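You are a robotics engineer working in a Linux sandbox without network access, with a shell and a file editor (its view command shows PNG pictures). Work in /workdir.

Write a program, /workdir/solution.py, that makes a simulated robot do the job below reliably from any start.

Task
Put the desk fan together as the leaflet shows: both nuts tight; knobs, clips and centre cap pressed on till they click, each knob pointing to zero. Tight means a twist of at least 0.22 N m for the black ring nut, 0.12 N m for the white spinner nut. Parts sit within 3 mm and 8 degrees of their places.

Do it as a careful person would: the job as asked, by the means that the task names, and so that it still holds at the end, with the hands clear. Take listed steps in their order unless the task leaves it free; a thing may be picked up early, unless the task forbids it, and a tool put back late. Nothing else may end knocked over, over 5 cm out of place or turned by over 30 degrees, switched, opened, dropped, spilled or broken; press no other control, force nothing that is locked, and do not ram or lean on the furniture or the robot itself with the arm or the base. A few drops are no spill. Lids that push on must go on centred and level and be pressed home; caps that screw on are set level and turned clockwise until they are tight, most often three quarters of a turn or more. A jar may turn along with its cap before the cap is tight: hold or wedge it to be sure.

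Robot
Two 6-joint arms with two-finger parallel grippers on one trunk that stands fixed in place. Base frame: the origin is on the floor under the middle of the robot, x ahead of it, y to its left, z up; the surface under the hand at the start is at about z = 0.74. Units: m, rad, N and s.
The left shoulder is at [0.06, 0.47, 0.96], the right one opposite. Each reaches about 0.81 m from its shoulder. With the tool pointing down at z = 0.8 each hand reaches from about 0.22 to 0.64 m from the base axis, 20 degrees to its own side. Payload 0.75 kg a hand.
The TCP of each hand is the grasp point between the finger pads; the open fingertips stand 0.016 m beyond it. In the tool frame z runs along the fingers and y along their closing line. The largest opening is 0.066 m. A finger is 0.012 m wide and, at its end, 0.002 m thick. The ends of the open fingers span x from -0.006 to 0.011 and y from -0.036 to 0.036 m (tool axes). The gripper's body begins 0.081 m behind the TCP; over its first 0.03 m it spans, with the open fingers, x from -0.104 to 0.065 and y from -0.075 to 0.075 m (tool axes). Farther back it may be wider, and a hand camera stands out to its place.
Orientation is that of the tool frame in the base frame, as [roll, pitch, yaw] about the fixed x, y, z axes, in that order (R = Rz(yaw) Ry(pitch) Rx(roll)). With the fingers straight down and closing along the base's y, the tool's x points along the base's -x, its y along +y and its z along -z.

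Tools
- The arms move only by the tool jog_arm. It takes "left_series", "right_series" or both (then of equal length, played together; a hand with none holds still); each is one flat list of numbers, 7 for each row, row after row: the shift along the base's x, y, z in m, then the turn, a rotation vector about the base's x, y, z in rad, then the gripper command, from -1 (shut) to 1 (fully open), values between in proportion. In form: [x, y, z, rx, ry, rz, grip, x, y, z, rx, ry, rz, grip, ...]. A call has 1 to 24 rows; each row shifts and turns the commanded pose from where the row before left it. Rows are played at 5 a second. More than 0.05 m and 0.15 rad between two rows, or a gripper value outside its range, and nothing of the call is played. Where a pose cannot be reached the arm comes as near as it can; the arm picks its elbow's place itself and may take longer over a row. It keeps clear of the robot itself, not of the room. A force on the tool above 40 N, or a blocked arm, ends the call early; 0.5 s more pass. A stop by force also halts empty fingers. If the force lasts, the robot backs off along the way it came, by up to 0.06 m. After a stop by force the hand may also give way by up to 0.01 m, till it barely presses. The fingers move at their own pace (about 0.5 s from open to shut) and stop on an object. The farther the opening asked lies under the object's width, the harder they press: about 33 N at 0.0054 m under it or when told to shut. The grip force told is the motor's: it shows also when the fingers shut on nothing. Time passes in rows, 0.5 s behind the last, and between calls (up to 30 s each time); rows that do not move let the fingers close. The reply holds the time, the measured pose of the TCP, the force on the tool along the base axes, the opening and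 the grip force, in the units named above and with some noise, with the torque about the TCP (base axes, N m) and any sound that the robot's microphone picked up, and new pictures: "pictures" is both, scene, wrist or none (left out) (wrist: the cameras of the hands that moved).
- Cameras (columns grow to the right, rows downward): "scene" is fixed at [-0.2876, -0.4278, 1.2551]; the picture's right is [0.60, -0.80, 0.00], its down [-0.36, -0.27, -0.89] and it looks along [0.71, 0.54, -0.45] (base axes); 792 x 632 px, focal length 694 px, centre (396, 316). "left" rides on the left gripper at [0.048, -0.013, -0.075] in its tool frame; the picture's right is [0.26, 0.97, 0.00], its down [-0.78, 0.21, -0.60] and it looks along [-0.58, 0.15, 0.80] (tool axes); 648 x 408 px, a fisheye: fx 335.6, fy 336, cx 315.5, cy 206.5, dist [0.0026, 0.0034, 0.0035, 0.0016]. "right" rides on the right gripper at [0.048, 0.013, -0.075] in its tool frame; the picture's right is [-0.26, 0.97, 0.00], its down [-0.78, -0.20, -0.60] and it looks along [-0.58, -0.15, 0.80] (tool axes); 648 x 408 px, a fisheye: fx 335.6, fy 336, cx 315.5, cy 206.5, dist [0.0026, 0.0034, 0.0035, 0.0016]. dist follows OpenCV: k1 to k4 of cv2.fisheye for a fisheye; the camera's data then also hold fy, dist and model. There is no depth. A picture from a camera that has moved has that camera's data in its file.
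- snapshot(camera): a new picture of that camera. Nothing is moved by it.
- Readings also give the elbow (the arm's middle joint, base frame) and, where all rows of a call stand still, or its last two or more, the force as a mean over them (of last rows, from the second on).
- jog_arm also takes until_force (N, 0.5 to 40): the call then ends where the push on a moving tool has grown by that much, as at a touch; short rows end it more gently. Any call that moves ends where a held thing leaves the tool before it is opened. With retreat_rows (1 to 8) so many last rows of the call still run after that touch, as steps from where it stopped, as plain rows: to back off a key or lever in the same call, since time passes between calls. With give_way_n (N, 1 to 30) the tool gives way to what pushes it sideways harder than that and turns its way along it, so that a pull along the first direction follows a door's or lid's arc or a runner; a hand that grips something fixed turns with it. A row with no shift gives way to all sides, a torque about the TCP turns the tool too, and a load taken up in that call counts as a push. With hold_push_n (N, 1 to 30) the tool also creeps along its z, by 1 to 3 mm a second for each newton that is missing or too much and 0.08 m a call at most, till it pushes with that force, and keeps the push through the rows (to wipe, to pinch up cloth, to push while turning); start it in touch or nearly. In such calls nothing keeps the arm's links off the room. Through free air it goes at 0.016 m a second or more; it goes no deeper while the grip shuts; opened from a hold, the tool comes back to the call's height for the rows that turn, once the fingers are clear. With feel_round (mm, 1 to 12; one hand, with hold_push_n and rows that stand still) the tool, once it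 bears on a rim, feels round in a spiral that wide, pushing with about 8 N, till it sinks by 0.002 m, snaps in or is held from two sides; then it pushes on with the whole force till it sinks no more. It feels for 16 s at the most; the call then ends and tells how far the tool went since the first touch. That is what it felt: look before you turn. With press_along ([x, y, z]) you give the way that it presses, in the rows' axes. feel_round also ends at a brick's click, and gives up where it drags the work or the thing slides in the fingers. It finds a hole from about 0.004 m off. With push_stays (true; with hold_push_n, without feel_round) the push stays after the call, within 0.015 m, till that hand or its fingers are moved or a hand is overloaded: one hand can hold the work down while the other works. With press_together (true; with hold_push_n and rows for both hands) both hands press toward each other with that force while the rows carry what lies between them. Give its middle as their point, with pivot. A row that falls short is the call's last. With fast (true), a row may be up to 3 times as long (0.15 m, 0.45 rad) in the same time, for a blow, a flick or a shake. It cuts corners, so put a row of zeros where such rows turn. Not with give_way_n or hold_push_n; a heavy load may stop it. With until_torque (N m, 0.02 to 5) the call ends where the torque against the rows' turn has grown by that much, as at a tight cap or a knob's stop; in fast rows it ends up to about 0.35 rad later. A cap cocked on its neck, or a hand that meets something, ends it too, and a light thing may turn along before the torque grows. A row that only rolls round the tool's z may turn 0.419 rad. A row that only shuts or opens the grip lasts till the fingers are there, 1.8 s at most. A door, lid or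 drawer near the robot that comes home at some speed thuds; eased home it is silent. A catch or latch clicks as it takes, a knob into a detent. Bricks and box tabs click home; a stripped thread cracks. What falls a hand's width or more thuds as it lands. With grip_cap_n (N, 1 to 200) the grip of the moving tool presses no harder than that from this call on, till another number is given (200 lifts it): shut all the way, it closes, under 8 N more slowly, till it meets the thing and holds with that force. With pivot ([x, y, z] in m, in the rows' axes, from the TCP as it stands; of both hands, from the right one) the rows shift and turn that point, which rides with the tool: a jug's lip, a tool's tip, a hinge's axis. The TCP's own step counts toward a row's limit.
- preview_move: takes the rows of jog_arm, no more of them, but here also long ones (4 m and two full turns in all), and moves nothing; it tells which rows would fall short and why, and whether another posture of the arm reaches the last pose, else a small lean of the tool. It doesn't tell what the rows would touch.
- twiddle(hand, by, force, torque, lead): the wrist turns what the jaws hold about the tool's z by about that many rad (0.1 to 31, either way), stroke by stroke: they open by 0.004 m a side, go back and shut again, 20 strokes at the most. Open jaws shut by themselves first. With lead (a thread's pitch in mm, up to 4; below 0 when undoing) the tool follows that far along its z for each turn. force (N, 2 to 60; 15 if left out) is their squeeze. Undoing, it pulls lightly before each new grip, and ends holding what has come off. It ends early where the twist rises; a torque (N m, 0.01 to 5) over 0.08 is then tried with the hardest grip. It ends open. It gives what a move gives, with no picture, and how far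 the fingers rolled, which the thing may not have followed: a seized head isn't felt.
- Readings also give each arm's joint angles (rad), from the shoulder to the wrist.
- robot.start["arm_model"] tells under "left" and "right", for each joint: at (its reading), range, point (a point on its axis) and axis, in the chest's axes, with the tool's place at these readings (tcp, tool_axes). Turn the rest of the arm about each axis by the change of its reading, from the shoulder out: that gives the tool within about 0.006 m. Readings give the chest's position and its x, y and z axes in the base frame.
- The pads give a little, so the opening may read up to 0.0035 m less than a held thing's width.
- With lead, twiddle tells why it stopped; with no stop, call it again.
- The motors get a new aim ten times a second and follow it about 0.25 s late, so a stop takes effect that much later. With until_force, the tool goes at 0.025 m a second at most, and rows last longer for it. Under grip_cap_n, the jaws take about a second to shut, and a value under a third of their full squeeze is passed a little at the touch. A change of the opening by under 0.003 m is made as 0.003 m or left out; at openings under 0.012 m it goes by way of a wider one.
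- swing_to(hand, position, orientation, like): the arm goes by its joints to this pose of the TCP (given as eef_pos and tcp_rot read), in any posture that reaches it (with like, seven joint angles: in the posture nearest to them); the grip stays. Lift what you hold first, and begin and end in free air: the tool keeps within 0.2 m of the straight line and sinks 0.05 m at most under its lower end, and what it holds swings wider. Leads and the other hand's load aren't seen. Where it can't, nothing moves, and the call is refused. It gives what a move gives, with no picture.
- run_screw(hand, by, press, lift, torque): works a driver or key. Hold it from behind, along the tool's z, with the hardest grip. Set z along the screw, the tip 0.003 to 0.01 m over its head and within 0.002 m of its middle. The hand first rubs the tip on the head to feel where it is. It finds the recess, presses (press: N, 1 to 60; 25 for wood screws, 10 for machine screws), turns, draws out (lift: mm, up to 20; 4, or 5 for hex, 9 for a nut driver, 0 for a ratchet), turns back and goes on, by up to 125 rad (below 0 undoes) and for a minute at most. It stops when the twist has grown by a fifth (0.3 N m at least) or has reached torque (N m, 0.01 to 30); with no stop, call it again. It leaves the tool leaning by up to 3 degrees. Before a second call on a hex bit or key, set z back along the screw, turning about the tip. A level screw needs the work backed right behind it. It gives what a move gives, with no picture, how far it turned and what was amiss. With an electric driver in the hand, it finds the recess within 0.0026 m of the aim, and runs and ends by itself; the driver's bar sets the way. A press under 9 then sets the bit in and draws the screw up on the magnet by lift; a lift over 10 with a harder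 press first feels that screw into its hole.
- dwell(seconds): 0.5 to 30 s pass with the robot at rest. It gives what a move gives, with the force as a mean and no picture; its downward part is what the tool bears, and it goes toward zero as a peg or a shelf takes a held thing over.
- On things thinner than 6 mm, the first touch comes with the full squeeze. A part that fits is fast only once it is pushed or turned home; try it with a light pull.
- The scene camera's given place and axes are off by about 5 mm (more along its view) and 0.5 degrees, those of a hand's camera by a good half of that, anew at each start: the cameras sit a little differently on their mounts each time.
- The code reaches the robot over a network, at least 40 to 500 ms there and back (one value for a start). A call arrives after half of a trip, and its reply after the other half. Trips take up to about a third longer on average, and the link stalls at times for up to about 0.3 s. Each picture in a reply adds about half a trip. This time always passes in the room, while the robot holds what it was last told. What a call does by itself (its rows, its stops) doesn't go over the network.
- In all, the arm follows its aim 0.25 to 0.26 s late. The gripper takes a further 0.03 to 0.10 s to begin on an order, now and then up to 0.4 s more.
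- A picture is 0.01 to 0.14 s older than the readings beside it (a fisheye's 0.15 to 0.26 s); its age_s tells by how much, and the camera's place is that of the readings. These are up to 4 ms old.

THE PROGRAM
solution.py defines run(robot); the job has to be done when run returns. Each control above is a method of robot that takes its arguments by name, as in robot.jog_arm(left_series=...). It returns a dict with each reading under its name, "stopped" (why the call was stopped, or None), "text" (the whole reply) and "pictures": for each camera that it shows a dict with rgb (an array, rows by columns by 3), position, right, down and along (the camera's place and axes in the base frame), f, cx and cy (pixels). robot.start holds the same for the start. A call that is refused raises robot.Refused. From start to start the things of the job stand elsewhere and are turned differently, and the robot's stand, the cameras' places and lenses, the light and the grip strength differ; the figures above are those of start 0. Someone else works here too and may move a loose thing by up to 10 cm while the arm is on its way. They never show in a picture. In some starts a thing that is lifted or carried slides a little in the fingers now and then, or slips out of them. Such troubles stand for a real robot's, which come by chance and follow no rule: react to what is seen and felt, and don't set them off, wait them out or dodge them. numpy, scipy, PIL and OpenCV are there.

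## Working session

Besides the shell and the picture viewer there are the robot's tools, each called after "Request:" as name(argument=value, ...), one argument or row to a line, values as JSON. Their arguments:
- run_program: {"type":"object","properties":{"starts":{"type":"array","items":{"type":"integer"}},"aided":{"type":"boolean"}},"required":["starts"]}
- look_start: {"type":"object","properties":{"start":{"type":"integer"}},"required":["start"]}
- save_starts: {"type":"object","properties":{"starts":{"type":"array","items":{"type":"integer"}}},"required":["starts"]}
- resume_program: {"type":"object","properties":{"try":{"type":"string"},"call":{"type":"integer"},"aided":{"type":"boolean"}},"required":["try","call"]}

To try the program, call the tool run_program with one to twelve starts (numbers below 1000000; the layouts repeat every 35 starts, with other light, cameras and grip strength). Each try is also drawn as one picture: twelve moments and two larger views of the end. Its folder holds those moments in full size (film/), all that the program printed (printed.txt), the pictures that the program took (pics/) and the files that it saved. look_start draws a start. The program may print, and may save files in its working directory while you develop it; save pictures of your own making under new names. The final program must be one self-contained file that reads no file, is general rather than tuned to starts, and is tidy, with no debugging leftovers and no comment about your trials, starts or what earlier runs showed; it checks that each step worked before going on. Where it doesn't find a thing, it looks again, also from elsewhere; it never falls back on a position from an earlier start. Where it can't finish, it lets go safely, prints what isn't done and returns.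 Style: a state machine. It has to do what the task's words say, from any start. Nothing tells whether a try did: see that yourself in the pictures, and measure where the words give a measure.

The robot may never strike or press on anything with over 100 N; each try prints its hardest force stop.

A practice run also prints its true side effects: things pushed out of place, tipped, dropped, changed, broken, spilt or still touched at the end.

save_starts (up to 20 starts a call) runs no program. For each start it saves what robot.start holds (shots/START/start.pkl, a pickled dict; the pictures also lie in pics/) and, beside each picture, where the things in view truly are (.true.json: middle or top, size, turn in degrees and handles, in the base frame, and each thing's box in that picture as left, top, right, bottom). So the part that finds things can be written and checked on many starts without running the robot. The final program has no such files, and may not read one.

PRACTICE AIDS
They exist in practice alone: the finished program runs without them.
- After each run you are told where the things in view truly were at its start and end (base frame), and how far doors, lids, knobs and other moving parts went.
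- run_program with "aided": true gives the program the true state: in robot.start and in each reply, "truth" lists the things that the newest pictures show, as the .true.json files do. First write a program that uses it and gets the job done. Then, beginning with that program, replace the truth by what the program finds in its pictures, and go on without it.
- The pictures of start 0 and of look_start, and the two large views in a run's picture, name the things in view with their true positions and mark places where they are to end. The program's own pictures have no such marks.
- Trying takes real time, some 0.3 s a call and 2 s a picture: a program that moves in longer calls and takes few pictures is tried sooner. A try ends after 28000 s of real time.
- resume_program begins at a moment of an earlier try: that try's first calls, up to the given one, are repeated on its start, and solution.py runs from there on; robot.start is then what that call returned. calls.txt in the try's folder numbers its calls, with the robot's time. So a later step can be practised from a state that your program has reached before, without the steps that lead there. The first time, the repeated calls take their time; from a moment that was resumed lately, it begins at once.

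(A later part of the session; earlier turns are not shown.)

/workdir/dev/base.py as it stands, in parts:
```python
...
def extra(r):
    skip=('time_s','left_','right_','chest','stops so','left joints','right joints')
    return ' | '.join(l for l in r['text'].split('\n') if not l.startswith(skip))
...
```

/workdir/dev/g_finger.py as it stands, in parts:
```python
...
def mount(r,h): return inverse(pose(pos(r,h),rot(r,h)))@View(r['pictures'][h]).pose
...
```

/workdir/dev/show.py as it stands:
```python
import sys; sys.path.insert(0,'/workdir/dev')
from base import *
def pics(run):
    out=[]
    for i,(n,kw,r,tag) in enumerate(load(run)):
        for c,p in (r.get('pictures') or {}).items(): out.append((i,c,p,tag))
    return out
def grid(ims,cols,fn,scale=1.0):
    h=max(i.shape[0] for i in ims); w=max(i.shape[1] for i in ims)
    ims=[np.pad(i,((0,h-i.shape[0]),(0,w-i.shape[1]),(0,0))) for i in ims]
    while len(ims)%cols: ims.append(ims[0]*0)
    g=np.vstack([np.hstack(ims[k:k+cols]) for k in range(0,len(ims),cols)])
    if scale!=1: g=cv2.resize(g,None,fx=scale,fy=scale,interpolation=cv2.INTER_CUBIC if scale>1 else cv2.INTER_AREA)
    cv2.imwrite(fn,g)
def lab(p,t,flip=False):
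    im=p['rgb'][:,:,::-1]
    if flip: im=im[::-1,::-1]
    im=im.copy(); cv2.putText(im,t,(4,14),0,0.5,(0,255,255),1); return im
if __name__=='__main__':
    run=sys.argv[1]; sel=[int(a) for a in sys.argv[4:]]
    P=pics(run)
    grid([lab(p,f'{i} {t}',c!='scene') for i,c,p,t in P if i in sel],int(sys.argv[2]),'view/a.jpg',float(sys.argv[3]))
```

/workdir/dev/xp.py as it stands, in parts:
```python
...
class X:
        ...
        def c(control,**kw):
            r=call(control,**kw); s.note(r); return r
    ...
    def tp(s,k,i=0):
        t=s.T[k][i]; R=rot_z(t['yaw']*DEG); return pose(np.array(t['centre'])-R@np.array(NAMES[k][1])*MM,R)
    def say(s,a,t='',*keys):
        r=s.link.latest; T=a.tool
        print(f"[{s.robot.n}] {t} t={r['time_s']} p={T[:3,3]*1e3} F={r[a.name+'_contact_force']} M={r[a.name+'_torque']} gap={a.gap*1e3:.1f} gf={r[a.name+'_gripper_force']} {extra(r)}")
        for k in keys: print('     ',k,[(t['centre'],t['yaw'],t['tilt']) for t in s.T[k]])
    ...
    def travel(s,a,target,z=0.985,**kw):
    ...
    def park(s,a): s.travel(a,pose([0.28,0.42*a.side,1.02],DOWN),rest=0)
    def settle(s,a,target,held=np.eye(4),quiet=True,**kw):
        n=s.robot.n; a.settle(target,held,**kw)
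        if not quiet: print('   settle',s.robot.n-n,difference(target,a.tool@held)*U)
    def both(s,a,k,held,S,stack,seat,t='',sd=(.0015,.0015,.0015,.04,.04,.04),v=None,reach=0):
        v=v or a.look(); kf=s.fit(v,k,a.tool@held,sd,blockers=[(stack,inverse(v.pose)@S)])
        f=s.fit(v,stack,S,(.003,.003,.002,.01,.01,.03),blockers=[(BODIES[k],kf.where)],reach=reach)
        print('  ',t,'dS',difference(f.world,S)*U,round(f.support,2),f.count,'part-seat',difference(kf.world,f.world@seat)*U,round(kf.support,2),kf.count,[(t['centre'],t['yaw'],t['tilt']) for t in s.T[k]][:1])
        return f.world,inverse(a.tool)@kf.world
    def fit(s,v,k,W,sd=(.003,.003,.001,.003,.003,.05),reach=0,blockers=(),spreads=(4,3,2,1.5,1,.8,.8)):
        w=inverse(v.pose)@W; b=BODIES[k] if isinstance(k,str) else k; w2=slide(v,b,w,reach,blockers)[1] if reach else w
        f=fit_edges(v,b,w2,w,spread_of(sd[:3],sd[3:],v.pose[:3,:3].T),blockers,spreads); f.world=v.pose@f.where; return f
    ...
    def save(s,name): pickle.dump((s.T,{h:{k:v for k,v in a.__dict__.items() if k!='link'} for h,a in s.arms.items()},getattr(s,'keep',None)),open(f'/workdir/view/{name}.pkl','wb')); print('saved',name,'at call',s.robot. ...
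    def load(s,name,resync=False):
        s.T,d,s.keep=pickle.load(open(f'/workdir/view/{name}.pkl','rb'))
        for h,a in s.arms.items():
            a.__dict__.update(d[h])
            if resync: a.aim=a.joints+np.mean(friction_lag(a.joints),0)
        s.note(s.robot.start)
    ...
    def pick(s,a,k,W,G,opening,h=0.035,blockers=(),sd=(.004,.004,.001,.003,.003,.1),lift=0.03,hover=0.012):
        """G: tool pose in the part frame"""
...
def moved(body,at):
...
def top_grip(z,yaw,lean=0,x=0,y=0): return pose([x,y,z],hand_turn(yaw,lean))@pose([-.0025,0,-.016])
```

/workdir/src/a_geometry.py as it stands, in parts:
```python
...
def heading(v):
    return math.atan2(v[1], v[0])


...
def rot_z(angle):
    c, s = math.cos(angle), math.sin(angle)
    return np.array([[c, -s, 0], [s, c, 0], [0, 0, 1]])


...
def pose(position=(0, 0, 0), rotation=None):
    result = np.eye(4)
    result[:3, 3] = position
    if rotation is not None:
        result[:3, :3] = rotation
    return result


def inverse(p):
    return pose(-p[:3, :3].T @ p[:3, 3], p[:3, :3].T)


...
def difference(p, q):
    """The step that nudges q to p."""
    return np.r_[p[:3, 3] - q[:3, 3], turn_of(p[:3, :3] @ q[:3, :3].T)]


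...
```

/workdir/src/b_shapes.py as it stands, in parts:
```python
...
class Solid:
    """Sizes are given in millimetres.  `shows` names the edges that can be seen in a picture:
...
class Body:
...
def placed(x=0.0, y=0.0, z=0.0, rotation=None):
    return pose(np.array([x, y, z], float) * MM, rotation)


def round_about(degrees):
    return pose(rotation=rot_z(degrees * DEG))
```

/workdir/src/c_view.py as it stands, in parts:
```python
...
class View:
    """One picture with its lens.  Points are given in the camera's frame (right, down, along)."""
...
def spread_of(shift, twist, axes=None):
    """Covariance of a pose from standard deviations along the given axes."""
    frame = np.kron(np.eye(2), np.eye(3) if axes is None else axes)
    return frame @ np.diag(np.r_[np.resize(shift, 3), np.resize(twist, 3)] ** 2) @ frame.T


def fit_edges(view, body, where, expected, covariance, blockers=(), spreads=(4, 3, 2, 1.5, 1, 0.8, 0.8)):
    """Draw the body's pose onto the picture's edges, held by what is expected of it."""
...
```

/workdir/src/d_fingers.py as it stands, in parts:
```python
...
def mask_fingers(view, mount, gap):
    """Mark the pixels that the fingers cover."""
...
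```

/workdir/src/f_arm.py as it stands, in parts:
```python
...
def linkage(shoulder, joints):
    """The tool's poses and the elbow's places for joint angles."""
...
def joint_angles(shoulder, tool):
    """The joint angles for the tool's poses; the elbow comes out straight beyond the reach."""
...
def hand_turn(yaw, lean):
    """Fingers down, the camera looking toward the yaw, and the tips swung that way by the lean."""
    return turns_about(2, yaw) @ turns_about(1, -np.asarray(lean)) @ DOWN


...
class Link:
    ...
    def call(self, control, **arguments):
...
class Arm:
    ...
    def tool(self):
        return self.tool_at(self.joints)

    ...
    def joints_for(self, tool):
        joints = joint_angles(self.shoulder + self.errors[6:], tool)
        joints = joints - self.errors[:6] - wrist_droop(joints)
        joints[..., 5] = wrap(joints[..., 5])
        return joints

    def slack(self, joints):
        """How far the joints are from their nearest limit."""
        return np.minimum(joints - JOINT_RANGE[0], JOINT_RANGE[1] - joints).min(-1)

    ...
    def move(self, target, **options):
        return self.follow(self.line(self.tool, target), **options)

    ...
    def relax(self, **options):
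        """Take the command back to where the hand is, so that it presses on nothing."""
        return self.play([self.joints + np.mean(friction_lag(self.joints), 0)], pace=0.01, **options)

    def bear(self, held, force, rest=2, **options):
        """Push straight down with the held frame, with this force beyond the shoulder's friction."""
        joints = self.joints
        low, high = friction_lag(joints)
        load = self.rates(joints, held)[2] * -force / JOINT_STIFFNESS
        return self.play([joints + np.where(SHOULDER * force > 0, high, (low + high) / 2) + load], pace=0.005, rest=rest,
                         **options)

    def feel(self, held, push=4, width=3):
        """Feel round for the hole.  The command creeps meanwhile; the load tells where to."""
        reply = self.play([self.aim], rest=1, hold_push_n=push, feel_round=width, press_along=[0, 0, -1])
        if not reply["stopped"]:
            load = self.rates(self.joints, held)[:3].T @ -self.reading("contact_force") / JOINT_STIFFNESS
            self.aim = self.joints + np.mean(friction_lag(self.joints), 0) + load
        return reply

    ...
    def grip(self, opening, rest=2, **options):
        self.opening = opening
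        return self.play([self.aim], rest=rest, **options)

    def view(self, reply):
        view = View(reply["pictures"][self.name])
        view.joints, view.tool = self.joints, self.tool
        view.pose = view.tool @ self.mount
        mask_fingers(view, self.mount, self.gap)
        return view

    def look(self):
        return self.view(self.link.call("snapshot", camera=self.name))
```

```bash
cd /workdir && cat > solution.py <<'E'
import sys; sys.path.insert(0,'/workdir/dev')
from xp import *
def run(robot):
    x=X(robot); a=x.arms['right']; x.park(x.arms['left'])
    x.travel(a,pose([0.36,-0.1,0.96],hand_turn(0.8,0.1))); out=[]
    def series(name,f,n=10):
        Q=[a.joints]
        for i in range(n): f(i); Q.append(a.joints)
        out.append((name,np.array(Q)))
    def joint(d,rows=1,rest=1,**k):
        def f(i):
            P=linkage(a.shoulder,np.array([a.aim,a.aim+np.array(d)*1e-3]))[0]; a.aim=a.aim+np.array(d)*1e-3
            x.link.call('jog_arm',right_series=[*map(float,difference(P[1],P[0])/rows),1]*rows+[0,0,0,0,0,0,1]*rest,**k)
        return f
    series('twist 10',joint([0,0,0,0,0,10])); series('twist 3',joint([0,0,0,0,0,3])); series('twist 50',joint([0,0,0,0,0,50]))
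    series('pitch 5',joint([0,0,0,0,5,0])); series('pitch 2',joint([0,0,0,0,2,0])); series('pitch 5 in 4 rows',joint([0,0,0,0,5,0],4)); series('pitch 5 rest 5',joint([0,0,0,0,5,0],1,5))
    series('pitch 5 fast',joint([0,0,0,0,5,0],fast=True)); series('pitch 5 until',joint([0,0,0,0,5,0],until_force=30))
    series('waist 3',joint([3,0,0,0,0,0])); series('roll 5',joint([0,0,0,5,0,0]))
    def swing(d):
        def f(i):
            a.aim=a.aim+np.array(d)*1e-3; P=linkage(a.shoulder,a.aim)[0]
            x.link.call('swing_to',hand='right',position=[float(v) for v in P[:3,3]],orientation=[float(v) for v in Rotation.from_matrix(P[:3,:3]).as_euler('xyz')])
        return f
    series('swing pitch 5',swing([0,0,0,0,5,0]))
    pickle.dump(out,open('out.pkl','wb'))
E
```

```text
(no output)
```

Request:
run_program(
  starts=[24],
)

```text
start 24: the program ran to its end; ended at 161 s after 122 calls; force stops 0; side effects: none; picture: runs/027_start24/film.png
truly, at the start (base frame, m): desk fan stand middle [0.477, 0.057, 0.82], turned -90.0 degrees; small white guard middle [0.554, 0.227, 0.772], turned 176.0 degrees; hub spacer middle [0.297, 0.185, 0.752], turned -97.0 degrees; small orange propeller middle [0.341, 0.354, 0.758], turned 61.0 degrees; small teal guard middle [0.478, -0.245, 0.77], turned -6.0 degrees; black speed knob middle [0.59, -0.01, 0.756], turned -152.0 degrees; red timer knob middle [0.332, -0.313, 0.756], turned -63.0 degrees; black ring nut middle [0.563, 0.362, 0.753], turned -2.0 degrees; white spinner nut middle [0.472, 0.455, 0.752], turned 17.0 degrees; rim clip middle [0.298, -0.093, 0.754], turned 169.0 degrees; rim clip middle [0.333, 0.179, 0.754], turned -149.0 degrees; rim clip middle [0.342, -0.105, 0.754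], turned -62.0 degrees; rim clip middle [0.298, -0.162, 0.754], turned -155.0 degrees; centre cap middle [0.329, -0.252, 0.755], turned 24.0 degrees; grey work board middle [0.444, 0.057, 0.744], turned -90.0 degrees
truly, at the end (base frame, m): desk fan stand middle [0.477, 0.057, 0.82], turned -90.0 degrees; small white guard middle [0.554, 0.227, 0.772], turned 176.0 degrees; hub spacer middle [0.297, 0.185, 0.752], turned -97.0 degrees; small orange propeller middle [0.341, 0.354, 0.758], turned 61.0 degrees; small teal guard middle [0.478, -0.245, 0.77], turned -6.0 degrees; black speed knob middle [0.59, -0.01, 0.756], turned -152.0 degrees; red timer knob middle [0.332, -0.313, 0.756], turned -63.0 degrees; black ring nut middle [0.563, 0.362, 0.753], turned -2.0 degrees; white spinner nut middle [0.472, 0.455, 0.752], turned 17.0 degrees; rim clip middle [0.298, -0.093, 0.754], turned 169.0 degrees; rim clip middle [0.333, 0.179, 0.754], turned -149.0 degrees; rim clip middle [0.342, -0.105, 0.754], turned -62.0 degrees; rim clip middle [0.298, -0.162, 0.754], turned -155.0 degrees; centre cap middle [0.329, -0.252, 0.755], turned 24.0 degrees; grey work board middle [0.444, 0.057, 0.744], turned -90.0 degrees; purple plug middle [0.543, 0.541, 0.746], turned 90.0 degrees
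```

```bash
cd /workdir && python3 - <<'E'
import pickle,numpy as np,glob
for n,Q in pickle.load(open(sorted(glob.glob('runs/*/out.pkl'))[-1],'rb')):
    D=(Q-Q[0])[1:]*1e3
    print(n)
    for j in range(6): 
        if j in (0,3,4,5): print('   ',j,' '.join(f'{v:5.0f}' for v in D[:,j]))
E
```

```text
twist 10
    0    -0    -0    -1     0     1     1     2     1     2     2
    3    -2    -2    -2    -3    -2    -3    -4    -2    -3    -3
    4    -5    -9    -6    -5    -7    -7    -6    -7    -7    -7
    5     9    14    24    34    48    56    73    77    84   102
twist 3
    0     0     0     0     0    -0    -0    -0     0     1    -0
    3    -0    -0    -0    -0     1     1     1     1     0     2
    4    -0    -1     2     2     1     1     1     1     1     1
    5     0     0     4     4     9     9    15    15    22    21
twist 50
    0     1     1     0     1     1     1     1     1     1     0
    3    -3    -2    -1    -2    -5    -2    -4    -2    -3    -1
    4    -0     1    -0    -0     0    -1     1     2     1     1
    5    58   106   157   204   259   300   355   407   456   509
pitch 5
    0    -0     1     1     1     1     0     0     1     1     1
    3     0    -1    -1    -2    -2    -1     1     0     0    -0
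    4    -0     8    11    15    15    20    30    34    39    42
    5    -0     1    -1     0     0    -1    -1     0     1     1
pitch 2
    0    -0    -0    -0    -1    -0    -1    -1    -1    -1    -1
    3     1     1     1     1     1     2     1     1     1     1
    4     0     4     3    11    12    12    21    21    21    21
    5    -1    -0    -1    -1    -0    -1     0     0     0     0
pitch 5 in 4 rows
    0    -0    -0     0     0     1     1     2     2     2     1
    3    -1    -1    -1    -2    -1    -1    -1    -0    -0    -0
    4    10    10    19    19    27    37    37    46    46    55
    5    -1    -1    -1    -0     1     1     1     2     2     2
pitch 5 rest 5
    0     0     1     1     1     1     1     1     1     1     1
    3     0    -0    -1    -1    -2    -1    -1    -1    -1    -1
    4     0     7    17    17    25    26    35    38    48    48
    5     0     1     1     0     1     0    -0     0     2     2
pitch 5 fast
    0     0    -0    -0    -1    -1    -0    -0    -0    -1     0
    3     0     0     0     1     1    -0    -0    -0     1    -1
    4    -0     6    15    23    24    28    37    37    45    51
    5     0    -7    -6    -8    -8    -8    -7    -7    -9    -6
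pitch 5 until
    0     0     0    -0    -0    -1    -0    -1     0    -1    -1
    3     0     0    -0    -1     1     0     1     0     1     2
    4    -0    10    16    16    22    32    33    39    41    48
    5     0    -0    -1    -1    -0    -1    -1    -1    -2    -2
waist 3
    0     0     0     2     6     8     9    13    16    20    23
    3    -1    -1    -1    -1     0     0    -1     1     1     1
    4     1     1    -0    -2    -0    -1     3     1     1     2
    5     0     0    -3    -2    -2    -4    -4    -3    -4    -2
roll 5
    0     2     3     4     6     5     5     6     6     4     5
    3     0     0    11    11    23    25    31    31    44    44
    4     1     1     2     2    -1    -3    -1    -1    -2    -2
    5    -2    -1    -1     1    -4    -0    -1    -1     0     2
swing pitch 5
    0    -1    -0    -1    -1    -1    -1    -1    -1    -1    -1
    3    -1    -1     2     1     2     3     3     3     3     1
    4    10    12    20    23    26    38    38    38    47    49
    5    -1     8     7     6     6     5     4     4     5     5
```

```bash
cd /workdir && python3 - <<'E'
import sys; sys.path.insert(0,'dev')
from xp import *
import glob
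np.set_printoptions(precision=2,suppress=True,linewidth=200)
for h,runs in (('right',['027_start24','025_start24','024_start24']),('left',['022_start24','023_start24','021_start24','020_start24','018_start24'])):
    sh=np.array([0.06,0.47*(1 if h=='left' else -1),0.96]); Q=[];J=[]
    for run in runs:
        for n,kw,r,t in load('runs/'+run):
            if h+'_series' in kw or n=='swing_to':
                Q.append(joint_angles(sh,pose(r[h+'_eef_pos'],Rotation.from_euler('xyz',r[h+'_tcp_rot']).as_matrix()))); J.append(np.array(r[h+'_joint angles'])[[0,1,3,4,5,6]])
    Q=np.array(Q);J=np.array(J); print(h,len(Q),'reading vs derived sd',(np.diff(Q,axis=0)-np.diff(J,axis=0)).std(0)*1e3)
    for j in range(6):
        ps=1/np.linspace(1/0.02,1/0.0013,30000)
        A=np.abs(np.exp(2j*np.pi*Q[:,j][None]/ps[:,None]).mean(1)); k=np.argsort(-A)[:200]; best=[]
        for i in k:
            if all(abs(ps[i]/b[0]-1)>0.03 for b in best): best.append((ps[i],A[i]))
        print(j,[(round(p*1e3,3),round(a,2)) for p,a in best[:4]])
E
```

```text
right 185 reading vs derived sd [0.59 1.04 1.65 1.2  1.51 1.13]
0 [(np.float64(14.571), np.float64(0.65)), (np.float64(16.283), np.float64(0.61)), (np.float64(13.193), np.float64(0.57)), (np.float64(15.012), np.float64(0.57))]
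1 [(np.float64(18.946), np.float64(0.64)), (np.float64(19.867), np.float64(0.61)), (np.float64(17.289), np.float64(0.6)), (np.float64(14.767), np.float64(0.6))]
2 [(np.float64(8.194), np.float64(0.41)), (np.float64(8.441), np.float64(0.39)), (np.float64(7.507), np.float64(0.39)), (np.float64(7.128), np.float64(0.38))]
3 [(np.float64(15.52), np.float64(0.63)), (np.float64(15.99), np.float64(0.61)), (np.float64(15.05), np.float64(0.61))]
4 [(np.float64(16.647), np.float64(0.35)), (np.float64(9.154), np.float64(0.35)), (np.float64(8.862), np.float64(0.32)), (np.float64(12.088), np.float64(0.3))]
5 [(np.float64(18.818), np.float64(0.36)), (np.float64(18.131), np.float64(0.32)), (np.float64(19.504), np.float64(0.32)), (np.float64(17.091), np.float64(0.28))]
left 323 reading vs derived sd [ 219.84    1.27    1.95   49.8     1.81 3149.74]
0 [(np.float64(17.133), np.float64(0.37)), (np.float64(19.315), np.float64(0.35)), (np.float64(17.913), np.float64(0.35)), (np.float64(20.0), np.float64(0.33))]
1 [(np.float64(7.425), np.float64(0.2)), (np.float64(13.332), np.float64(0.19)), (np.float64(8.326), np.float64(0.17))]
2 [(np.float64(2.156), np.float64(0.15)), (np.float64(8.906), np.float64(0.14)), (np.float64(6.483), np.float64(0.14)), (np.float64(1.826), np.float64(0.14))]
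3 [(np.float64(4.686), np.float64(0.15)), (np.float64(20.0), np.float64(0.15)), (np.float64(3.746), np.float64(0.15))]
4 [(np.float64(15.05), np.float64(0.19)), (np.float64(3.927), np.float64(0.18)), (np.float64(3.767), np.float64(0.17)), (np.float64(1.609), np.float64(0.15))]
5 [(np.float64(19.962), np.float64(0.25)), (np.float64(17.859), np.float64(0.23)), (np.float64(19.12), np.float64(0.23)), (np.float64(16.463), np.float64(0.23))]
```

```bash
cd /workdir && python3 - <<'E'
import sys; sys.path.insert(0,'dev')
from xp import *
from show import grid
import time
T,d,keep=pickle.load(open('view/t1.pkl','rb')); S,held,seat=keep; mount=d['right']['mount']
R=load('runs/025_start24'); ims=[]
for i,(n,kw,r,t) in enumerate(R):
    p=(r.get('pictures') or {}).get('right')
    if p is None or i<14: continue
    v=View(p); mask_fingers(v,mount,0.0186); w=inverse(mount)@held; b=BODIES['teal guard']; t0=time.time()
    F=[fit_edges(v,b,w@round_about(a),w@round_about(a),spread_of(.002,.04)) for a in(-8,-4,0,4,8)]
    print(i,[(round(f.support,2),round(difference(mount@f.where,held)[5]*57.3,1)) for f in F],difference(mount@max(F,key=lambda f:f.support).where,held)*U,round(time.time()-t0,2))
E
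```

```text
14 [(0.37, np.float64(7.5)), (0.43, np.float64(3.5)), (0.72, np.float64(-0.3)), (0.46, np.float64(-3.4)), (0.36, np.float64(-8.0))] [-0.27 -0.1  -1.21 -0.31  0.2  -0.33] 0.13
15 [(0.36, np.float64(7.3)), (0.41, np.float64(3.5)), (0.71, np.float64(-0.3)), (0.44, np.float64(-4.3)), (0.35, np.float64(-8.0))] [-0.23 -0.06 -1.21 -0.27  0.33 -0.31] 0.13
16 [(0.35, np.float64(7.7)), (0.44, np.float64(3.5)), (0.69, np.float64(-0.3)), (0.43, np.float64(-4.3)), (0.33, np.float64(-8.2))] [-0.25 -0.02 -1.2  -0.21  0.27 -0.28] 0.13
17 [(0.41, np.float64(6.9)), (0.75, np.float64(3.1)), (0.44, np.float64(-0.3)), (0.39, np.float64(-3.8)), (0.39, np.float64(-7.8))] [-0.07 -0.31  0.24  0.72  0.36  3.13] 0.13
25 [(0.4, np.float64(6.9)), (0.77, np.float64(3.1)), (0.43, np.float64(0.0)), (0.43, np.float64(-4.2)), (0.42, np.float64(-7.4))] [-0.34 -0.15  0.26  0.49 -0.14  3.14] 0.13
34 [(0.41, np.float64(7.2)), (0.75, np.float64(3.2)), (0.44, np.float64(0.5)), (0.45, np.float64(-3.8)), (0.41, np.float64(-7.3))] [-0.01 -0.16  0.12  0.37  0.35  3.2 ] 0.13
36 [(0.41, np.float64(7.3)), (0.71, np.float64(3.5)), (0.43, np.float64(-0.0)), (0.43, np.float64(-4.3)), (0.36, np.float64(-8.4))] [ 0.8   0.05 -0.22  0.33  1.5   3.51] 0.13
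38 [(0.33, np.float64(6.8)), (0.7, np.float64(3.5)), (0.36, np.float64(-0.1)), (0.35, np.float64(-3.9)), (0.34, np.float64(-7.6))] [ 1.62 -0.17  0.55  0.01  1.4   3.46] 0.13
39 [(0.2, np.float64(6.7)), (0.19, np.float64(2.9)), (0.2, np.float64(-0.6)), (0.23, np.float64(-4.1)), (0.28, np.float64(-6.8))] [ 0.29 -0.12  0.58 -2.15  0.51 -6.77] 0.13
```

```bash
cd /workdir && cat > solution.py <<'E'
import sys; sys.path.insert(0,'/workdir/dev')
from xp import *
def run(robot):
    x=X(robot); x.load('t1'); a=x.arms['right']; S,held,seat=x.keep; k='teal guard'
    st=BODIES['white guard']+moved(Body([Solid(62,(4,16),shows='')]),placed(0,0,26))
    T=lambda h:pose([0,0,h])@S@seat; sd=(.001,.001,.001,.02,.02,.02)
    held=held@round_about(3.1); _,held=x.both(a,k,held,S,st,seat,'low',sd=sd)
    x.settle(a,T(0.015),held,height=.002,tolerance=.0008,lever=.12,quiet=False); _,held=x.both(a,k,held,S,st,seat,'low',sd=sd)
    a.move(T(0.008)@inverse(held),free=False,rest=2,pace=0.002); x.say(a,'down'); e=difference(a.tool@held,T(0))*U; print(e); _,held=x.both(a,k,held,S,st,seat,'in',sd=sd)
    if e[2]>10.5:
        a.feel(held); x.say(a,'feel'); print(difference(a.tool@held,T(0))*U);  _,held=x.both(a,k,held,S,st,seat,'in',sd=sd)
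    a.move(T(-0.001)@inverse(held),free=False,rest=2,pace=0.002); x.say(a,'down'); print(difference(a.tool@held,T(0))*U); _,held=x.both(a,k,held,S,st,seat,'down',sd=sd)
    a.relax(); a.grip(0.036,look=True); x.say(a,'open',k); a.move(pose([0,0,0.03])@a.tool,rest=2,look=True); x.say(a,'up',k,'white guard'); x.keep=(S,held,seat); x.save('t2')
E
```

```text
(no output)
```

Request:
resume_program(
  try="runs/025_start24",
  call=507,
  aided=true,
)

```text
start 24: the program ran to its end; ended at 1005 s after 18 calls; force stops 0; side effects: none; picture: runs/028_start24/film.png
truly, at the start (base frame, m): desk fan stand middle [0.477, 0.057, 0.82], turned -90.0 degrees; small white guard middle [0.554, 0.227, 0.772], turned 176.0 degrees; hub spacer middle [0.297, 0.185, 0.752], turned -97.0 degrees; small orange propeller middle [0.341, 0.354, 0.758], turned 61.0 degrees; small teal guard middle [0.478, -0.245, 0.77], turned -6.0 degrees; black speed knob middle [0.59, -0.01, 0.756], turned -152.0 degrees; red timer knob middle [0.332, -0.313, 0.756], turned -63.0 degrees; black ring nut middle [0.563, 0.362, 0.753], turned -2.0 degrees; white spinner nut middle [0.472, 0.455, 0.752], turned 17.0 degrees; rim clip middle [0.298, -0.093, 0.754], turned 169.0 degrees; rim clip middle [0.333, 0.179, 0.754], turned -149.0 degrees; rim clip middle [0.342, -0.105, 0.754], turned -62.0 degrees; rim clip middle [0.298, -0.162, 0.754], turned -155.0 degrees; centre cap middle [0.329, -0.252, 0.755], turned 24.0 degrees; grey work board middle [0.444, 0.057, 0.744], turned -90.0 degrees
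truly, at the end (base frame, m): desk fan stand middle [0.342, 0.024, 0.82], turned -84.0 degrees; small white guard middle [0.364, 0.027, 0.86], turned 98.0 degrees; small orange propeller middle [0.368, 0.03, 0.872], turned 38.0 degrees; small teal guard middle [0.366, 0.036, 0.901], turned 3.0 degrees; black speed knob middle [0.59, -0.01, 0.756], turned -152.0 degrees; red timer knob middle [0.302, -0.012, 0.777], turned -81.0 degrees; black ring nut middle [0.364, 0.027, 0.846], turned -35.0 degrees; white spinner nut middle [0.364, 0.027, 0.89], turned -9.0 degrees; rim clip middle [0.298, -0.094, 0.754], turned 169.0 degrees; rim clip middle [0.333, 0.179, 0.754], turned -149.0 degrees; rim clip middle [0.342, -0.105, 0.754], turned -62.0 degrees; rim clip middle [0.298, -0.163, 0.754], turned -155.0 degrees; centre cap middle [0.33, -0.252, 0.755], turned 24.0 degrees; grey work board middle [0.445, 0.057, 0.744], turned -90.0 degrees; purple plug middle [0.543, 0.541, 0.746], turned 90.0 degrees; red plug middle [0.543, 0.583, 0.746], turned 90.0 degrees
   low dS [ 0.02 -0.11  0.19  0.09  0.01 -1.47] 0.48 117 part-seat [ 0.55  1.15 14.75  0.33 -0.14  5.31] 0.47 107 [([0.364, 0.028, 0.909], 8.0, 0)]
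   settle 7 [ 1.55  1.13  1.85  0.6  -0.52  0.21]
   low dS [-0.02 -0.4   0.17 -0.03  0.14 -0.1 ] 0.47 119 part-seat [-1.62 -0.54 13.23 -0.18 -0.07 -0.27] 0.47 108 [([0.362, 0.027, 0.908], 5.0, 1)]
[10] down t=985.5 p=[365.04  31.01 936.76] F=[1.3, 2.8, 11.2] M=[-0.3, 0.07, -0.04] gap=18.6 gf=31.4 
[ 0.03  1.83 12.71  0.45 -0.22  0.07]
   in dS [ 0.15 -0.1   0.21 -0.09  0.19  0.29] 0.51 116 part-seat [-0.38  1.79 12.52  0.44 -0.02 -0.57] 0.47 108 [([0.363, 0.029, 0.907], 5.0, 0)]
[12] feel t=995.4 p=[363.48  36.64 930.76] F=[2.6, 6.6, 4.4] M=[-0.4, -0.14, -0.07] gap=18.6 gf=30.9 the right tool went since the first touch: [-0.0015, 0.0058, -0.0058] | stopped in row 2 (right hand): it sank and bears again, or is held from two sides; the commanded pose is now the measured one
[-0.69  7.57  6.72  0.58 -0.93 -0.63]
   in dS [ 0.11 -0.07  0.13 -0.17  0.12  0.15] 0.5 97 part-seat [-0.78  7.83  6.96  1.55 -0.67 -0.53] 0.37 102 [([0.364, 0.035, 0.901], 3.0, 6)]
[14] down t=998.7 p=[363.77  36.14 930.77] F=[2.9, 8.2, 5.3] M=[0.23, 0.06, -0.03] gap=18.6 gf=30.9 
[-0.27  7.2   7.1   1.18 -0.58 -0.01]
   down dS [-0.1  -0.3  -0.17 -0.14  0.06 -0.09] 0.47 98 part-seat [-0.46  7.62  7.35  1.61 -0.45  0.12] 0.39 101 [([0.364, 0.035, 0.901], 3.0, 6)]
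[17] open t=1002.4 p=[365.32  37.79 939.4 ] F=[-1.8, -3.7, -2.6] M=[0.15, -0.17, -0.01] gap=35.7 gf=0.1 
      teal guard [([0.366, 0.036, 0.901], 3.0, 6)]
[18] up t=1004.3 p=[366.29  38.14 982.82] F=[-8.0, -14.5, -3.6] M=[0.16, -0.18, -0.02] gap=35.7 gf=0.0 
      teal guard [([0.366, 0.036, 0.901], 3.0, 6)]
      white guard [([0.364, 0.027, 0.86], 98.0, 0)]
saved t2 at call 18
```

```bash
cd /workdir && python3 - <<'E'
s=open('dev/xp.py').read()
s=s.replace("v=v or a.look(); kf=s.fit(v,k,a.tool@held,sd,blockers=[(stack,inverse(v.pose)@S)])",
"v=v or a.look(); kf=max((s.fit(v,k,a.tool@held@round_about(y),sd,blockers=[(stack,inverse(v.pose)@S)]) for y in ((-6,-3,0,3,6) if 'guard' in k else (0,))),key=lambda f:f.support)")
open('dev/xp.py','w').write(s)
s=open('solution.py').read()
s=s.replace("held=held@round_about(3.1); ","")
open('solution.py','w').write(s)
E
```

```text
(no output)
```

Request:
resume_program(
  try="runs/025_start24",
  call=507,
  aided=true,
)

```text
start 24: the program ran to its end; ended at 990 s after 13 calls; force stops 0; side effects: none; picture: runs/029_start24/film.png
truly, at the start (base frame, m): desk fan stand middle [0.477, 0.057, 0.82], turned -90.0 degrees; small white guard middle [0.554, 0.227, 0.772], turned 176.0 degrees; hub spacer middle [0.297, 0.185, 0.752], turned -97.0 degrees; small orange propeller middle [0.341, 0.354, 0.758], turned 61.0 degrees; small teal guard middle [0.478, -0.245, 0.77], turned -6.0 degrees; black speed knob middle [0.59, -0.01, 0.756], turned -152.0 degrees; red timer knob middle [0.332, -0.313, 0.756], turned -63.0 degrees; black ring nut middle [0.563, 0.362, 0.753], turned -2.0 degrees; white spinner nut middle [0.472, 0.455, 0.752], turned 17.0 degrees; rim clip middle [0.298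, -0.093, 0.754], turned 169.0 degrees; rim clip middle [0.333, 0.179, 0.754], turned -149.0 degrees; rim clip middle [0.342, -0.105, 0.754], turned -62.0 degrees; rim clip middle [0.298, -0.162, 0.754], turned -155.0 degrees; centre cap middle [0.329, -0.252, 0.755], turned 24.0 degrees; grey work board middle [0.444, 0.057, 0.744], turned -90.0 degrees
truly, at the end (base frame, m): desk fan stand middle [0.342, 0.024, 0.82], turned -84.0 degrees; small white guard middle [0.364, 0.027, 0.86], turned 98.0 degrees; hub spacer middle [0.363, 0.027, 0.857], turned -149.0 degrees; small orange propeller middle [0.368, 0.03, 0.872], turned 38.0 degrees; small teal guard middle [0.363, 0.027, 0.894], turned 8.0 degrees; black speed knob middle [0.59, -0.01, 0.756], turned -152.0 degrees; red timer knob middle [0.302, -0.012, 0.777], turned -81.0 degrees; black ring nut middle [0.364, 0.027, 0.846], turned -35.0 degrees; white spinner nut middle [0.364, 0.027, 0.89], turned -9.0 degrees; rim clip middle [0.298, -0.094, 0.754], turned 169.0 degrees; rim clip middle [0.333, 0.179, 0.754], turned -149.0 degrees; rim clip middle [0.342, -0.105, 0.754], turned -62.0 degrees; rim clip middle [0.298, -0.163, 0.754], turned -155.0 degrees; centre cap middle [0.329, -0.252, 0.755], turned 24.0 degrees; grey work board middle [0.444, 0.057, 0.744], turned -90.0 degrees; purple plug middle [0.543, 0.541, 0.746], turned 90.0 degrees
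   low dS [-0.09 -0.35  0.41  0.13  0.12 -0.55] 0.49 113 part-seat [ 0.66  1.64 14.46  0.36 -0.3   0.97] 0.72 113 [([0.364, 0.028, 0.909], 8.0, 0)]
   settle 4 [-0.22  0.07  0.49 -0.17 -0.07  0.03]
   low dS [-0.13 -0.48  0.27  0.33  0.08 -0.67] 0.5 120 part-seat [ 0.28  0.6  14.35 -0.17 -0.01  0.67] 0.7 112 [([0.364, 0.027, 0.909], 8.0, 0)]
[7] down t=981.7 p=[364.51  28.98 931.48] F=[1.2, 1.8, 2.9] M=[-0.14, 0.17, 0.0] gap=18.6 gf=31.5 
[-0.15 -0.35  7.23 -0.07 -0.12  0.05]
   in dS [ 0.01  0.07  0.55  0.1  -0.02  0.51] 0.5 83 part-seat [-0.06 -0.31  6.56 -0.06 -0.13 -0.38] 0.68 76 [([0.363, 0.027, 0.901], 8.0, 1)]
[9] down t=984.8 p=[364.78  29.22 924.49] F=[2.6, 2.5, 5.0] M=[-0.08, 0.25, 0.08] gap=18.6 gf=30.4 
[ 0.03 -0.19  0.12 -0.1   0.04 -0.04]
   down dS [ 0.03  0.    0.13  0.18 -0.02  0.29] 0.81 36 part-seat [-0.18 -0.17  0.22 -0.14  0.05 -0.42] 0.7 54 [([0.363, 0.027, 0.894], 8.0, 0)]
[12] open t=988.2 p=[364.97  28.33 925.2 ] F=[-2.5, -6.1, -2.0] M=[0.18, -0.04, -0.01] gap=35.3 gf=0.0 
      teal guard [([0.363, 0.027, 0.894], 8.0, 0)]
[13] up t=990.1 p=[364.28  27.97 953.73] F=[-8.2, -14.5, -3.4] M=[0.21, -0.06, 0.02] gap=35.3 gf=0.0 
      teal guard [([0.363, 0.027, 0.894], 8.0, 0)]
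      white guard [([0.364, 0.027, 0.86], 98.0, 0)]
saved t2 at call 13
```

```bash
cd /workdir && cat > solution.py <<'E'
import sys; sys.path.insert(0,'/workdir/dev')
from xp import *
def run(robot):
    x=X(robot); x.load('t2'); a=x.arms['right']; S,held,seat=x.keep; k='clip'
    st=Body([s for s in BODIES['white guard'].solids if s.outline[0]<.003])+moved(BODIES['teal guard'],placed(0,0,36.5))
    x.park(a); x.link.call('snapshot',camera='scene'); clips=[x.tp(k,i) for i in range(len(x.T[k]))]; print([c[:3,3] for c in clips])
    W=min(clips,key=lambda c:c[1,3]); W[2,3]=0.748
    pins=[round_about(t)@placed(TAB_RADIUS,0,49) for t in TAB_ANGLES]; pin=max(pins,key=lambda p:((S@p)[:2,3]@[1,-1]))
    yaw=heading((S@pin)[:3,3]-S[:3,3])+math.pi; W[:3,:3]=np.eye(3)
    for lean in(0,5,10,15,20):
        G=top_grip(0.006,yaw,lean*DEG); P=pose((S@pin)[:3,3]+[0,0,.02])
        if a.slack(a.joints_for(P@G))>0.1: break
    print('yaw',yaw/DEG,lean,a.joints_for(W@G),a.joints_for(P@G))
    W[:3,:3]=rot_z(-math.pi/2-yaw)
    held=x.pick(a,k,W,G,0.026,sd=(.004,.004,.001,.003,.003,.001))
    seat=inverse(S)@pose((S@pin)[:3,3]); T=lambda h:pose([0,0,h])@S@seat; sd=(.001,.001,.001,.02,.02,.001)
    v=a.view(x.travel(a,T(0.012)@inverse(held),z=0.96,look=True)); S,held=x.both(a,k,held,S,st,seat,'high',v=v,reach=10,sd=sd)
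    x.settle(a,T(0.003),held,height=.0015,tolerance=.0007,quiet=False); S,held=x.both(a,k,held,S,st,seat,'low',sd=sd)
    x.keep=(S,held,seat); x.save('c1')
    a.move(T(-0.005)@inverse(held),free=False,rest=1,pace=.003); e=difference(a.tool@held,T(0))*U; x.say(a,'plain'); print(e)
    if e[2]>-2:
        a.feel(held); x.say(a,'feel'); print(difference(a.tool@held,T(0))*U)
    S,held=x.both(a,k,held,S,st,seat,'in',sd=sd)
    for F in(3,7,11,15,19,23):
        r=a.bear(held,F,rest=1); x.link.call('snapshot',camera='right'); print(F,difference(a.tool@held,T(0))*U,r['right_contact_force'],extra(r),[(t['centre'],t['tilt']) for t in x.T[k]+x.T['teal guard'] if t['centre'][2]>.85])
        if 'snap' in r['text']: break
    a.relax(); a.grip(0.026,look=True); a.move(pose([0,0,0.03])@a.tool,rest=2,look=True); x.say(a,'up',k,'teal guard'); x.keep=(S,held,seat); x.save('c2')
E
tail -1 runs/029_start24/calls.txt
```

```text
520 990.1 s jog_arm
```

Request:
resume_program(
  try="runs/029_start24",
  call=520,
  aided=true,
)

```text
start 24: the program crashed; ended at 1017 s after 13 calls; force stops 0; side effects: df clip is still touched; picture: runs/030_start24/film.png
truly, at the start (base frame, m): desk fan stand middle [0.477, 0.057, 0.82], turned -90.0 degrees; small white guard middle [0.554, 0.227, 0.772], turned 176.0 degrees; hub spacer middle [0.297, 0.185, 0.752], turned -97.0 degrees; small orange propeller middle [0.341, 0.354, 0.758], turned 61.0 degrees; small teal guard middle [0.478, -0.245, 0.77], turned -6.0 degrees; black speed knob middle [0.59, -0.01, 0.756], turned -152.0 degrees; red timer knob middle [0.332, -0.313, 0.756], turned -63.0 degrees; black ring nut middle [0.563, 0.362, 0.753], turned -2.0 degrees; white spinner nut middle [0.472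, 0.455, 0.752], turned 17.0 degrees; rim clip middle [0.298, -0.093, 0.754], turned 169.0 degrees; rim clip middle [0.333, 0.179, 0.754], turned -149.0 degrees; rim clip middle [0.342, -0.105, 0.754], turned -62.0 degrees; rim clip middle [0.298, -0.162, 0.754], turned -155.0 degrees; centre cap middle [0.329, -0.252, 0.755], turned 24.0 degrees; grey work board middle [0.444, 0.057, 0.744], turned -90.0 degrees
truly, at the end (base frame, m): desk fan stand middle [0.342, 0.024, 0.82], turned -84.0 degrees; small white guard middle [0.364, 0.027, 0.86], turned 98.0 degrees; hub spacer middle [0.363, 0.027, 0.857], turned -149.0 degrees; small orange propeller middle [0.368, 0.03, 0.872], turned 38.0 degrees; small teal guard middle [0.363, 0.027, 0.894], turned 8.0 degrees; black speed knob middle [0.59, -0.01, 0.756], turned -152.0 degrees; red timer knob middle [0.302, -0.012, 0.777], turned -81.0 degrees; black ring nut middle [0.364, 0.027, 0.846], turned -35.0 degrees; white spinner nut middle [0.364, 0.027, 0.89], turned -9.0 degrees; rim clip middle [0.298, -0.094, 0.754], turned 169.0 degrees; rim clip middle [0.333, 0.179, 0.754], turned -149.0 degrees; rim clip middle [0.342, -0.105, 0.754], turned -62.0 degrees; rim clip middle [0.297, -0.164, 0.784], turned -155.0 degrees; centre cap middle [0.329, -0.252, 0.755], turned 24.0 degrees; grey work board middle [0.444, 0.057, 0.744], turned -90.0 degrees; purple plug middle [0.543, 0.541, 0.746], turned 90.0 degrees
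[array([ 0.3 , -0.09,  0.75]), array([0.33, 0.18, 0.75]), array([ 0.34, -0.1 ,  0.75]), array([ 0.3 , -0.16,  0.75])]
yaw 143.29230632217053 20 [ 0.74  0.53  1.92  0.48  0.8  -2.08] [ 0.76  1.11  0.2   0.36  1.85 -1.6 ]
  refit clip [-1.91  0.08 -0.08  0.    0.02  0.  ] 0.85 62
   settle 6 [ 0.43  0.13  0.45 -0.04 -0.07  0.35]
   settle 1 [ 0.55  0.25 -0.84  0.21  0.2   0.26]
[12] shut t=1014.5 p=[ 295.65 -160.05  770.55] F=[-1.2, -2.2, 2.9] M=[-0.02, 0.04, -0.06] gap=11.8 gf=30.6 
  inhand [-0.4  -0.98 -1.19 -0.13 -0.04  0.05] 0.94 29 held [ 4.76 -0.49 21.13]
Traceback (most recent call last):
  File "solution.py", line 17, in run
    v=a.view(x.travel(a,T(0.012)@inverse(held),z=0.96,look=True)); S,held=x.both(a,k,held,S,st,seat,'high',v=v,reach=10,sd=sd)
             ~~~~~~~~^^^^^^^^^^^^^^^^^^^^^^^^^^^^^^^^^^^^^^^^^^^
  File "/workdir/dev/xp.py", line 41, in travel
    assert a.slack(a.joints_for(target))>-0.05,a.joints_for(target)
           ^^^^^^^^^^^^^^^^^^^^^^^^^^^^^^^^^^^
AssertionError: [ 0.76  1.06  0.32  0.35  1.78 -1.62]
```

```bash
cd /workdir && python3 - <<'E'
s=open('solution.py').read()
s=s.replace("@[1,-1]))","@[-1,-1]))").replace("W[:3,:3]=rot_z(-math.pi/2-yaw)","W[:3,:3]=rot_z(0-yaw)")
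open('solution.py','w').write(s)
E
```

```text
(no output)
```

Request:
resume_program(
  try="runs/029_start24",
  call=520,
  aided=true,
)

```text
start 24: the program ran to its end; ended at 1041 s after 31 calls; force stops 0; side effects: none; picture: runs/031_start24/film.png
truly, at the start (base frame, m): desk fan stand middle [0.477, 0.057, 0.82], turned -90.0 degrees; small white guard middle [0.554, 0.227, 0.772], turned 176.0 degrees; hub spacer middle [0.297, 0.185, 0.752], turned -97.0 degrees; small orange propeller middle [0.341, 0.354, 0.758], turned 61.0 degrees; small teal guard middle [0.478, -0.245, 0.77], turned -6.0 degrees; black speed knob middle [0.59, -0.01, 0.756], turned -152.0 degrees; red timer knob middle [0.332, -0.313, 0.756], turned -63.0 degrees; black ring nut middle [0.563, 0.362, 0.753], turned -2.0 degrees; white spinner nut middle [0.472, 0.455, 0.752], turned 17.0 degrees; rim clip middle [0.298, -0.093, 0.754], turned 169.0 degrees; rim clip middle [0.333, 0.179, 0.754], turned -149.0 degrees; rim clip middle [0.342, -0.105, 0.754], turned -62.0 degrees; rim clip middle [0.298, -0.162, 0.754], turned -155.0 degrees; centre cap middle [0.329, -0.252, 0.755], turned 24.0 degrees; grey work board middle [0.444, 0.057, 0.744], turned -90.0 degrees
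truly, at the end (base frame, m): desk fan stand middle [0.342, 0.024, 0.82], turned -84.0 degrees; small white guard middle [0.364, 0.027, 0.86], turned 98.0 degrees; hub spacer middle [0.363, 0.027, 0.857], turned -149.0 degrees; small orange propeller middle [0.368, 0.03, 0.872], turned 38.0 degrees; small teal guard middle [0.363, 0.027, 0.894], turned 8.0 degrees; black speed knob middle [0.59, -0.01, 0.756], turned -152.0 degrees; red timer knob middle [0.302, -0.012, 0.777], turned -81.0 degrees; black ring nut middle [0.364, 0.027, 0.846], turned -35.0 degrees; white spinner nut middle [0.364, 0.027, 0.89], turned -9.0 degrees; rim clip middle [0.298, -0.094, 0.754], turned 169.0 degrees; rim clip middle [0.333, 0.179, 0.754], turned -149.0 degrees; rim clip middle [0.342, -0.105, 0.754], turned -62.0 degrees; rim clip middle [0.314, -0.041, 0.883], turned -102.0 degrees; centre cap middle [0.329, -0.252, 0.755], turned 24.0 degrees; grey work board middle [0.445, 0.057, 0.744], turned -90.0 degrees; purple plug middle [0.543, 0.541, 0.746], turned 90.0 degrees
[array([ 0.3 , -0.09,  0.75]), array([0.33, 0.18, 0.75]), array([ 0.34, -0.1 ,  0.75]), array([ 0.3 , -0.16,  0.75])]
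yaw 52.922823665823735 0 [ 0.92  0.49  1.95 -0.    0.68  0.04] [ 1.05  0.54  1.23 -0.    1.35  0.16]
  refit clip [ 0.14  2.08  0.91  0.    0.02 -0.  ] 0.91 62
   settle 3 [ 0.06  0.4  -1.13  0.14  0.04  0.07]
   settle 0 [ 0.63 -0.2  -0.81  0.02 -0.12  0.19]
[8] shut t=1008.2 p=[ 299.31 -160.72  771.22] F=[1.1, 0.5, 6.6] M=[-0.2, 0.05, 0.05] gap=11.8 gf=30.9 
  inhand [-0.52 -0.15 -0.22  0.33  0.11  0.  ] 0.95 25 held [ 1.31 -0.35 22.6 ]
   high dS [ 0.25  0.42 -0.71  0.11 -0.11  0.09] 0.72 78 part-seat [-2.14  3.49 11.93  0.31  0.09  0.09] 0.81 28 [([0.298, -0.094, 0.754], 169.0, 0)]
   settle 7 [ 0.61  2.11  1.09  0.51 -0.26  0.15]
   low dS [ 0.17 -0.21  0.52  0.11 -0.   -0.17] 0.68 36 part-seat [-0.38 -2.19  1.76 -0.85  0.24  0.02] 0.84 25 [([0.298, -0.094, 0.754], 169.0, 0)]
saved c1 at call 18
[19] plain t=1028.6 p=[315.51 -36.69 903.04] F=[1.6, 2.0, 3.3] M=[-0.19, 0.03, 0.04] gap=11.8 gf=30.8 
[ 0.85  0.9  -5.64  0.09  0.12 -0.03]
   in dS [-0.4   0.59 -0.32  0.12 -0.04  0.21] 0.73 37 part-seat [ 0.98  0.68 -5.23 -0.09  0.06 -0.24] 0.69 25 [([0.298, -0.094, 0.754], 169.0, 0)]
3 [ 0.86  0.21 -7.61 -0.24  0.33 -0.23] [-1.7, -3.3, 2.1]  [([0.313, -0.041, 0.884], 1), ([0.363, 0.027, 0.894], 0)]
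7 [ 1.    0.37 -7.91 -0.31  0.24 -0.24] [-3.7, -5.5, 10.3]  [([0.314, -0.041, 0.884], 1), ([0.363, 0.027, 0.894], 0)]
11 [ 1.29  0.47 -8.11 -0.31  0.24 -0.24] [-2.3, -3.7, 15.8]  [([0.314, -0.041, 0.884], 1), ([0.363, 0.027, 0.894], 0)]
15 [ 1.19  0.46 -9.31 -0.31  0.24 -0.18] [-1.5, -2.2, 20.6] heard: snap [([0.314, -0.041, 0.883], 0), ([0.363, 0.027, 0.894], 0)]
[31] up t=1041.0 p=[316.04 -35.66 929.97] F=[0.8, 0.6, -4.9] M=[0.15, -0.19, 0.0] gap=25.8 gf=0.0 
      clip [([0.298, -0.094, 0.754], 169.0, 0), ([0.333, 0.179, 0.754], -149.0, 0), ([0.342, -0.105, 0.754], -62.0, 0), ([0.314, -0.041, 0.883], -102.0, 0)]
      teal guard [([0.363, 0.027, 0.894], 8.0, 0)]
saved c2 at call 31
```

```bash
cd /workdir && cat > solution.py <<'E'
import sys; sys.path.insert(0,'/workdir/dev')
from xp import *
def run(robot):
    x=X(robot); x.load('c2'); a=x.arms['right']; S,held,seat=x.keep; k='cap'
    st=Body([s for s in BODIES['white guard'].solids if s.outline[0]<.003])+moved(BODIES['teal guard'],placed(0,0,36.5))
    W=x.tp(k); W[2,3]=0.748; yaw=heading(S[:3,3]-a.shoulder); W[:3,:3]=np.eye(3)
    G=top_grip(0.005,yaw,10*DEG)
    held=x.pick(a,k,W,G,0.052,sd=(.004,.004,.001,.003,.003,.001))
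    seat=inverse(S)@pose(S[:3,3]+[0,0,.080]); T=lambda h:pose([0,0,h])@S@seat; sd=(.001,.001,.001,.02,.02,.001)
    v=a.view(x.travel(a,T(0.012)@inverse(held),z=0.96,look=True)); S,held=x.both(a,k,held,S,st,seat,'high',v=v,reach=10,sd=sd)
    x.settle(a,T(0.003),held,height=.0015,tolerance=.0007,quiet=False); S,held=x.both(a,k,held,S,st,seat,'low',sd=sd)
    x.keep=(S,held,seat); x.save('c3')
    a.move(T(-0.005)@inverse(held),free=False,rest=1,pace=.003); e=difference(a.tool@held,T(0))*U; x.say(a,'plain'); print(e)
    if e[2]>-2:
        a.feel(held); x.say(a,'feel'); print(difference(a.tool@held,T(0))*U)
    S,held=x.both(a,k,held,S,st,seat,'in',sd=sd)
    for F in(3,3,7,11,15,19,23):
        r=a.bear(held,F,rest=1); x.link.call('snapshot',camera='right'); print(F,difference(a.tool@held,T(0))*U,r['right_contact_force'],extra(r),[(t['centre'],t['tilt']) for t in x.T[k]+x.T['teal guard'] if t['centre'][2]>.85])
        if 'snap' in r['text']: break
    a.relax(); a.grip(0.052,look=True); a.move(pose([0,0,0.03])@a.tool,rest=2,look=True); x.say(a,'up',k,'teal guard'); x.keep=(S,held,seat); x.save('c4')
E
tail -1 runs/031_start24/calls.txt
```

```text
551 1041.0 s jog_arm
```

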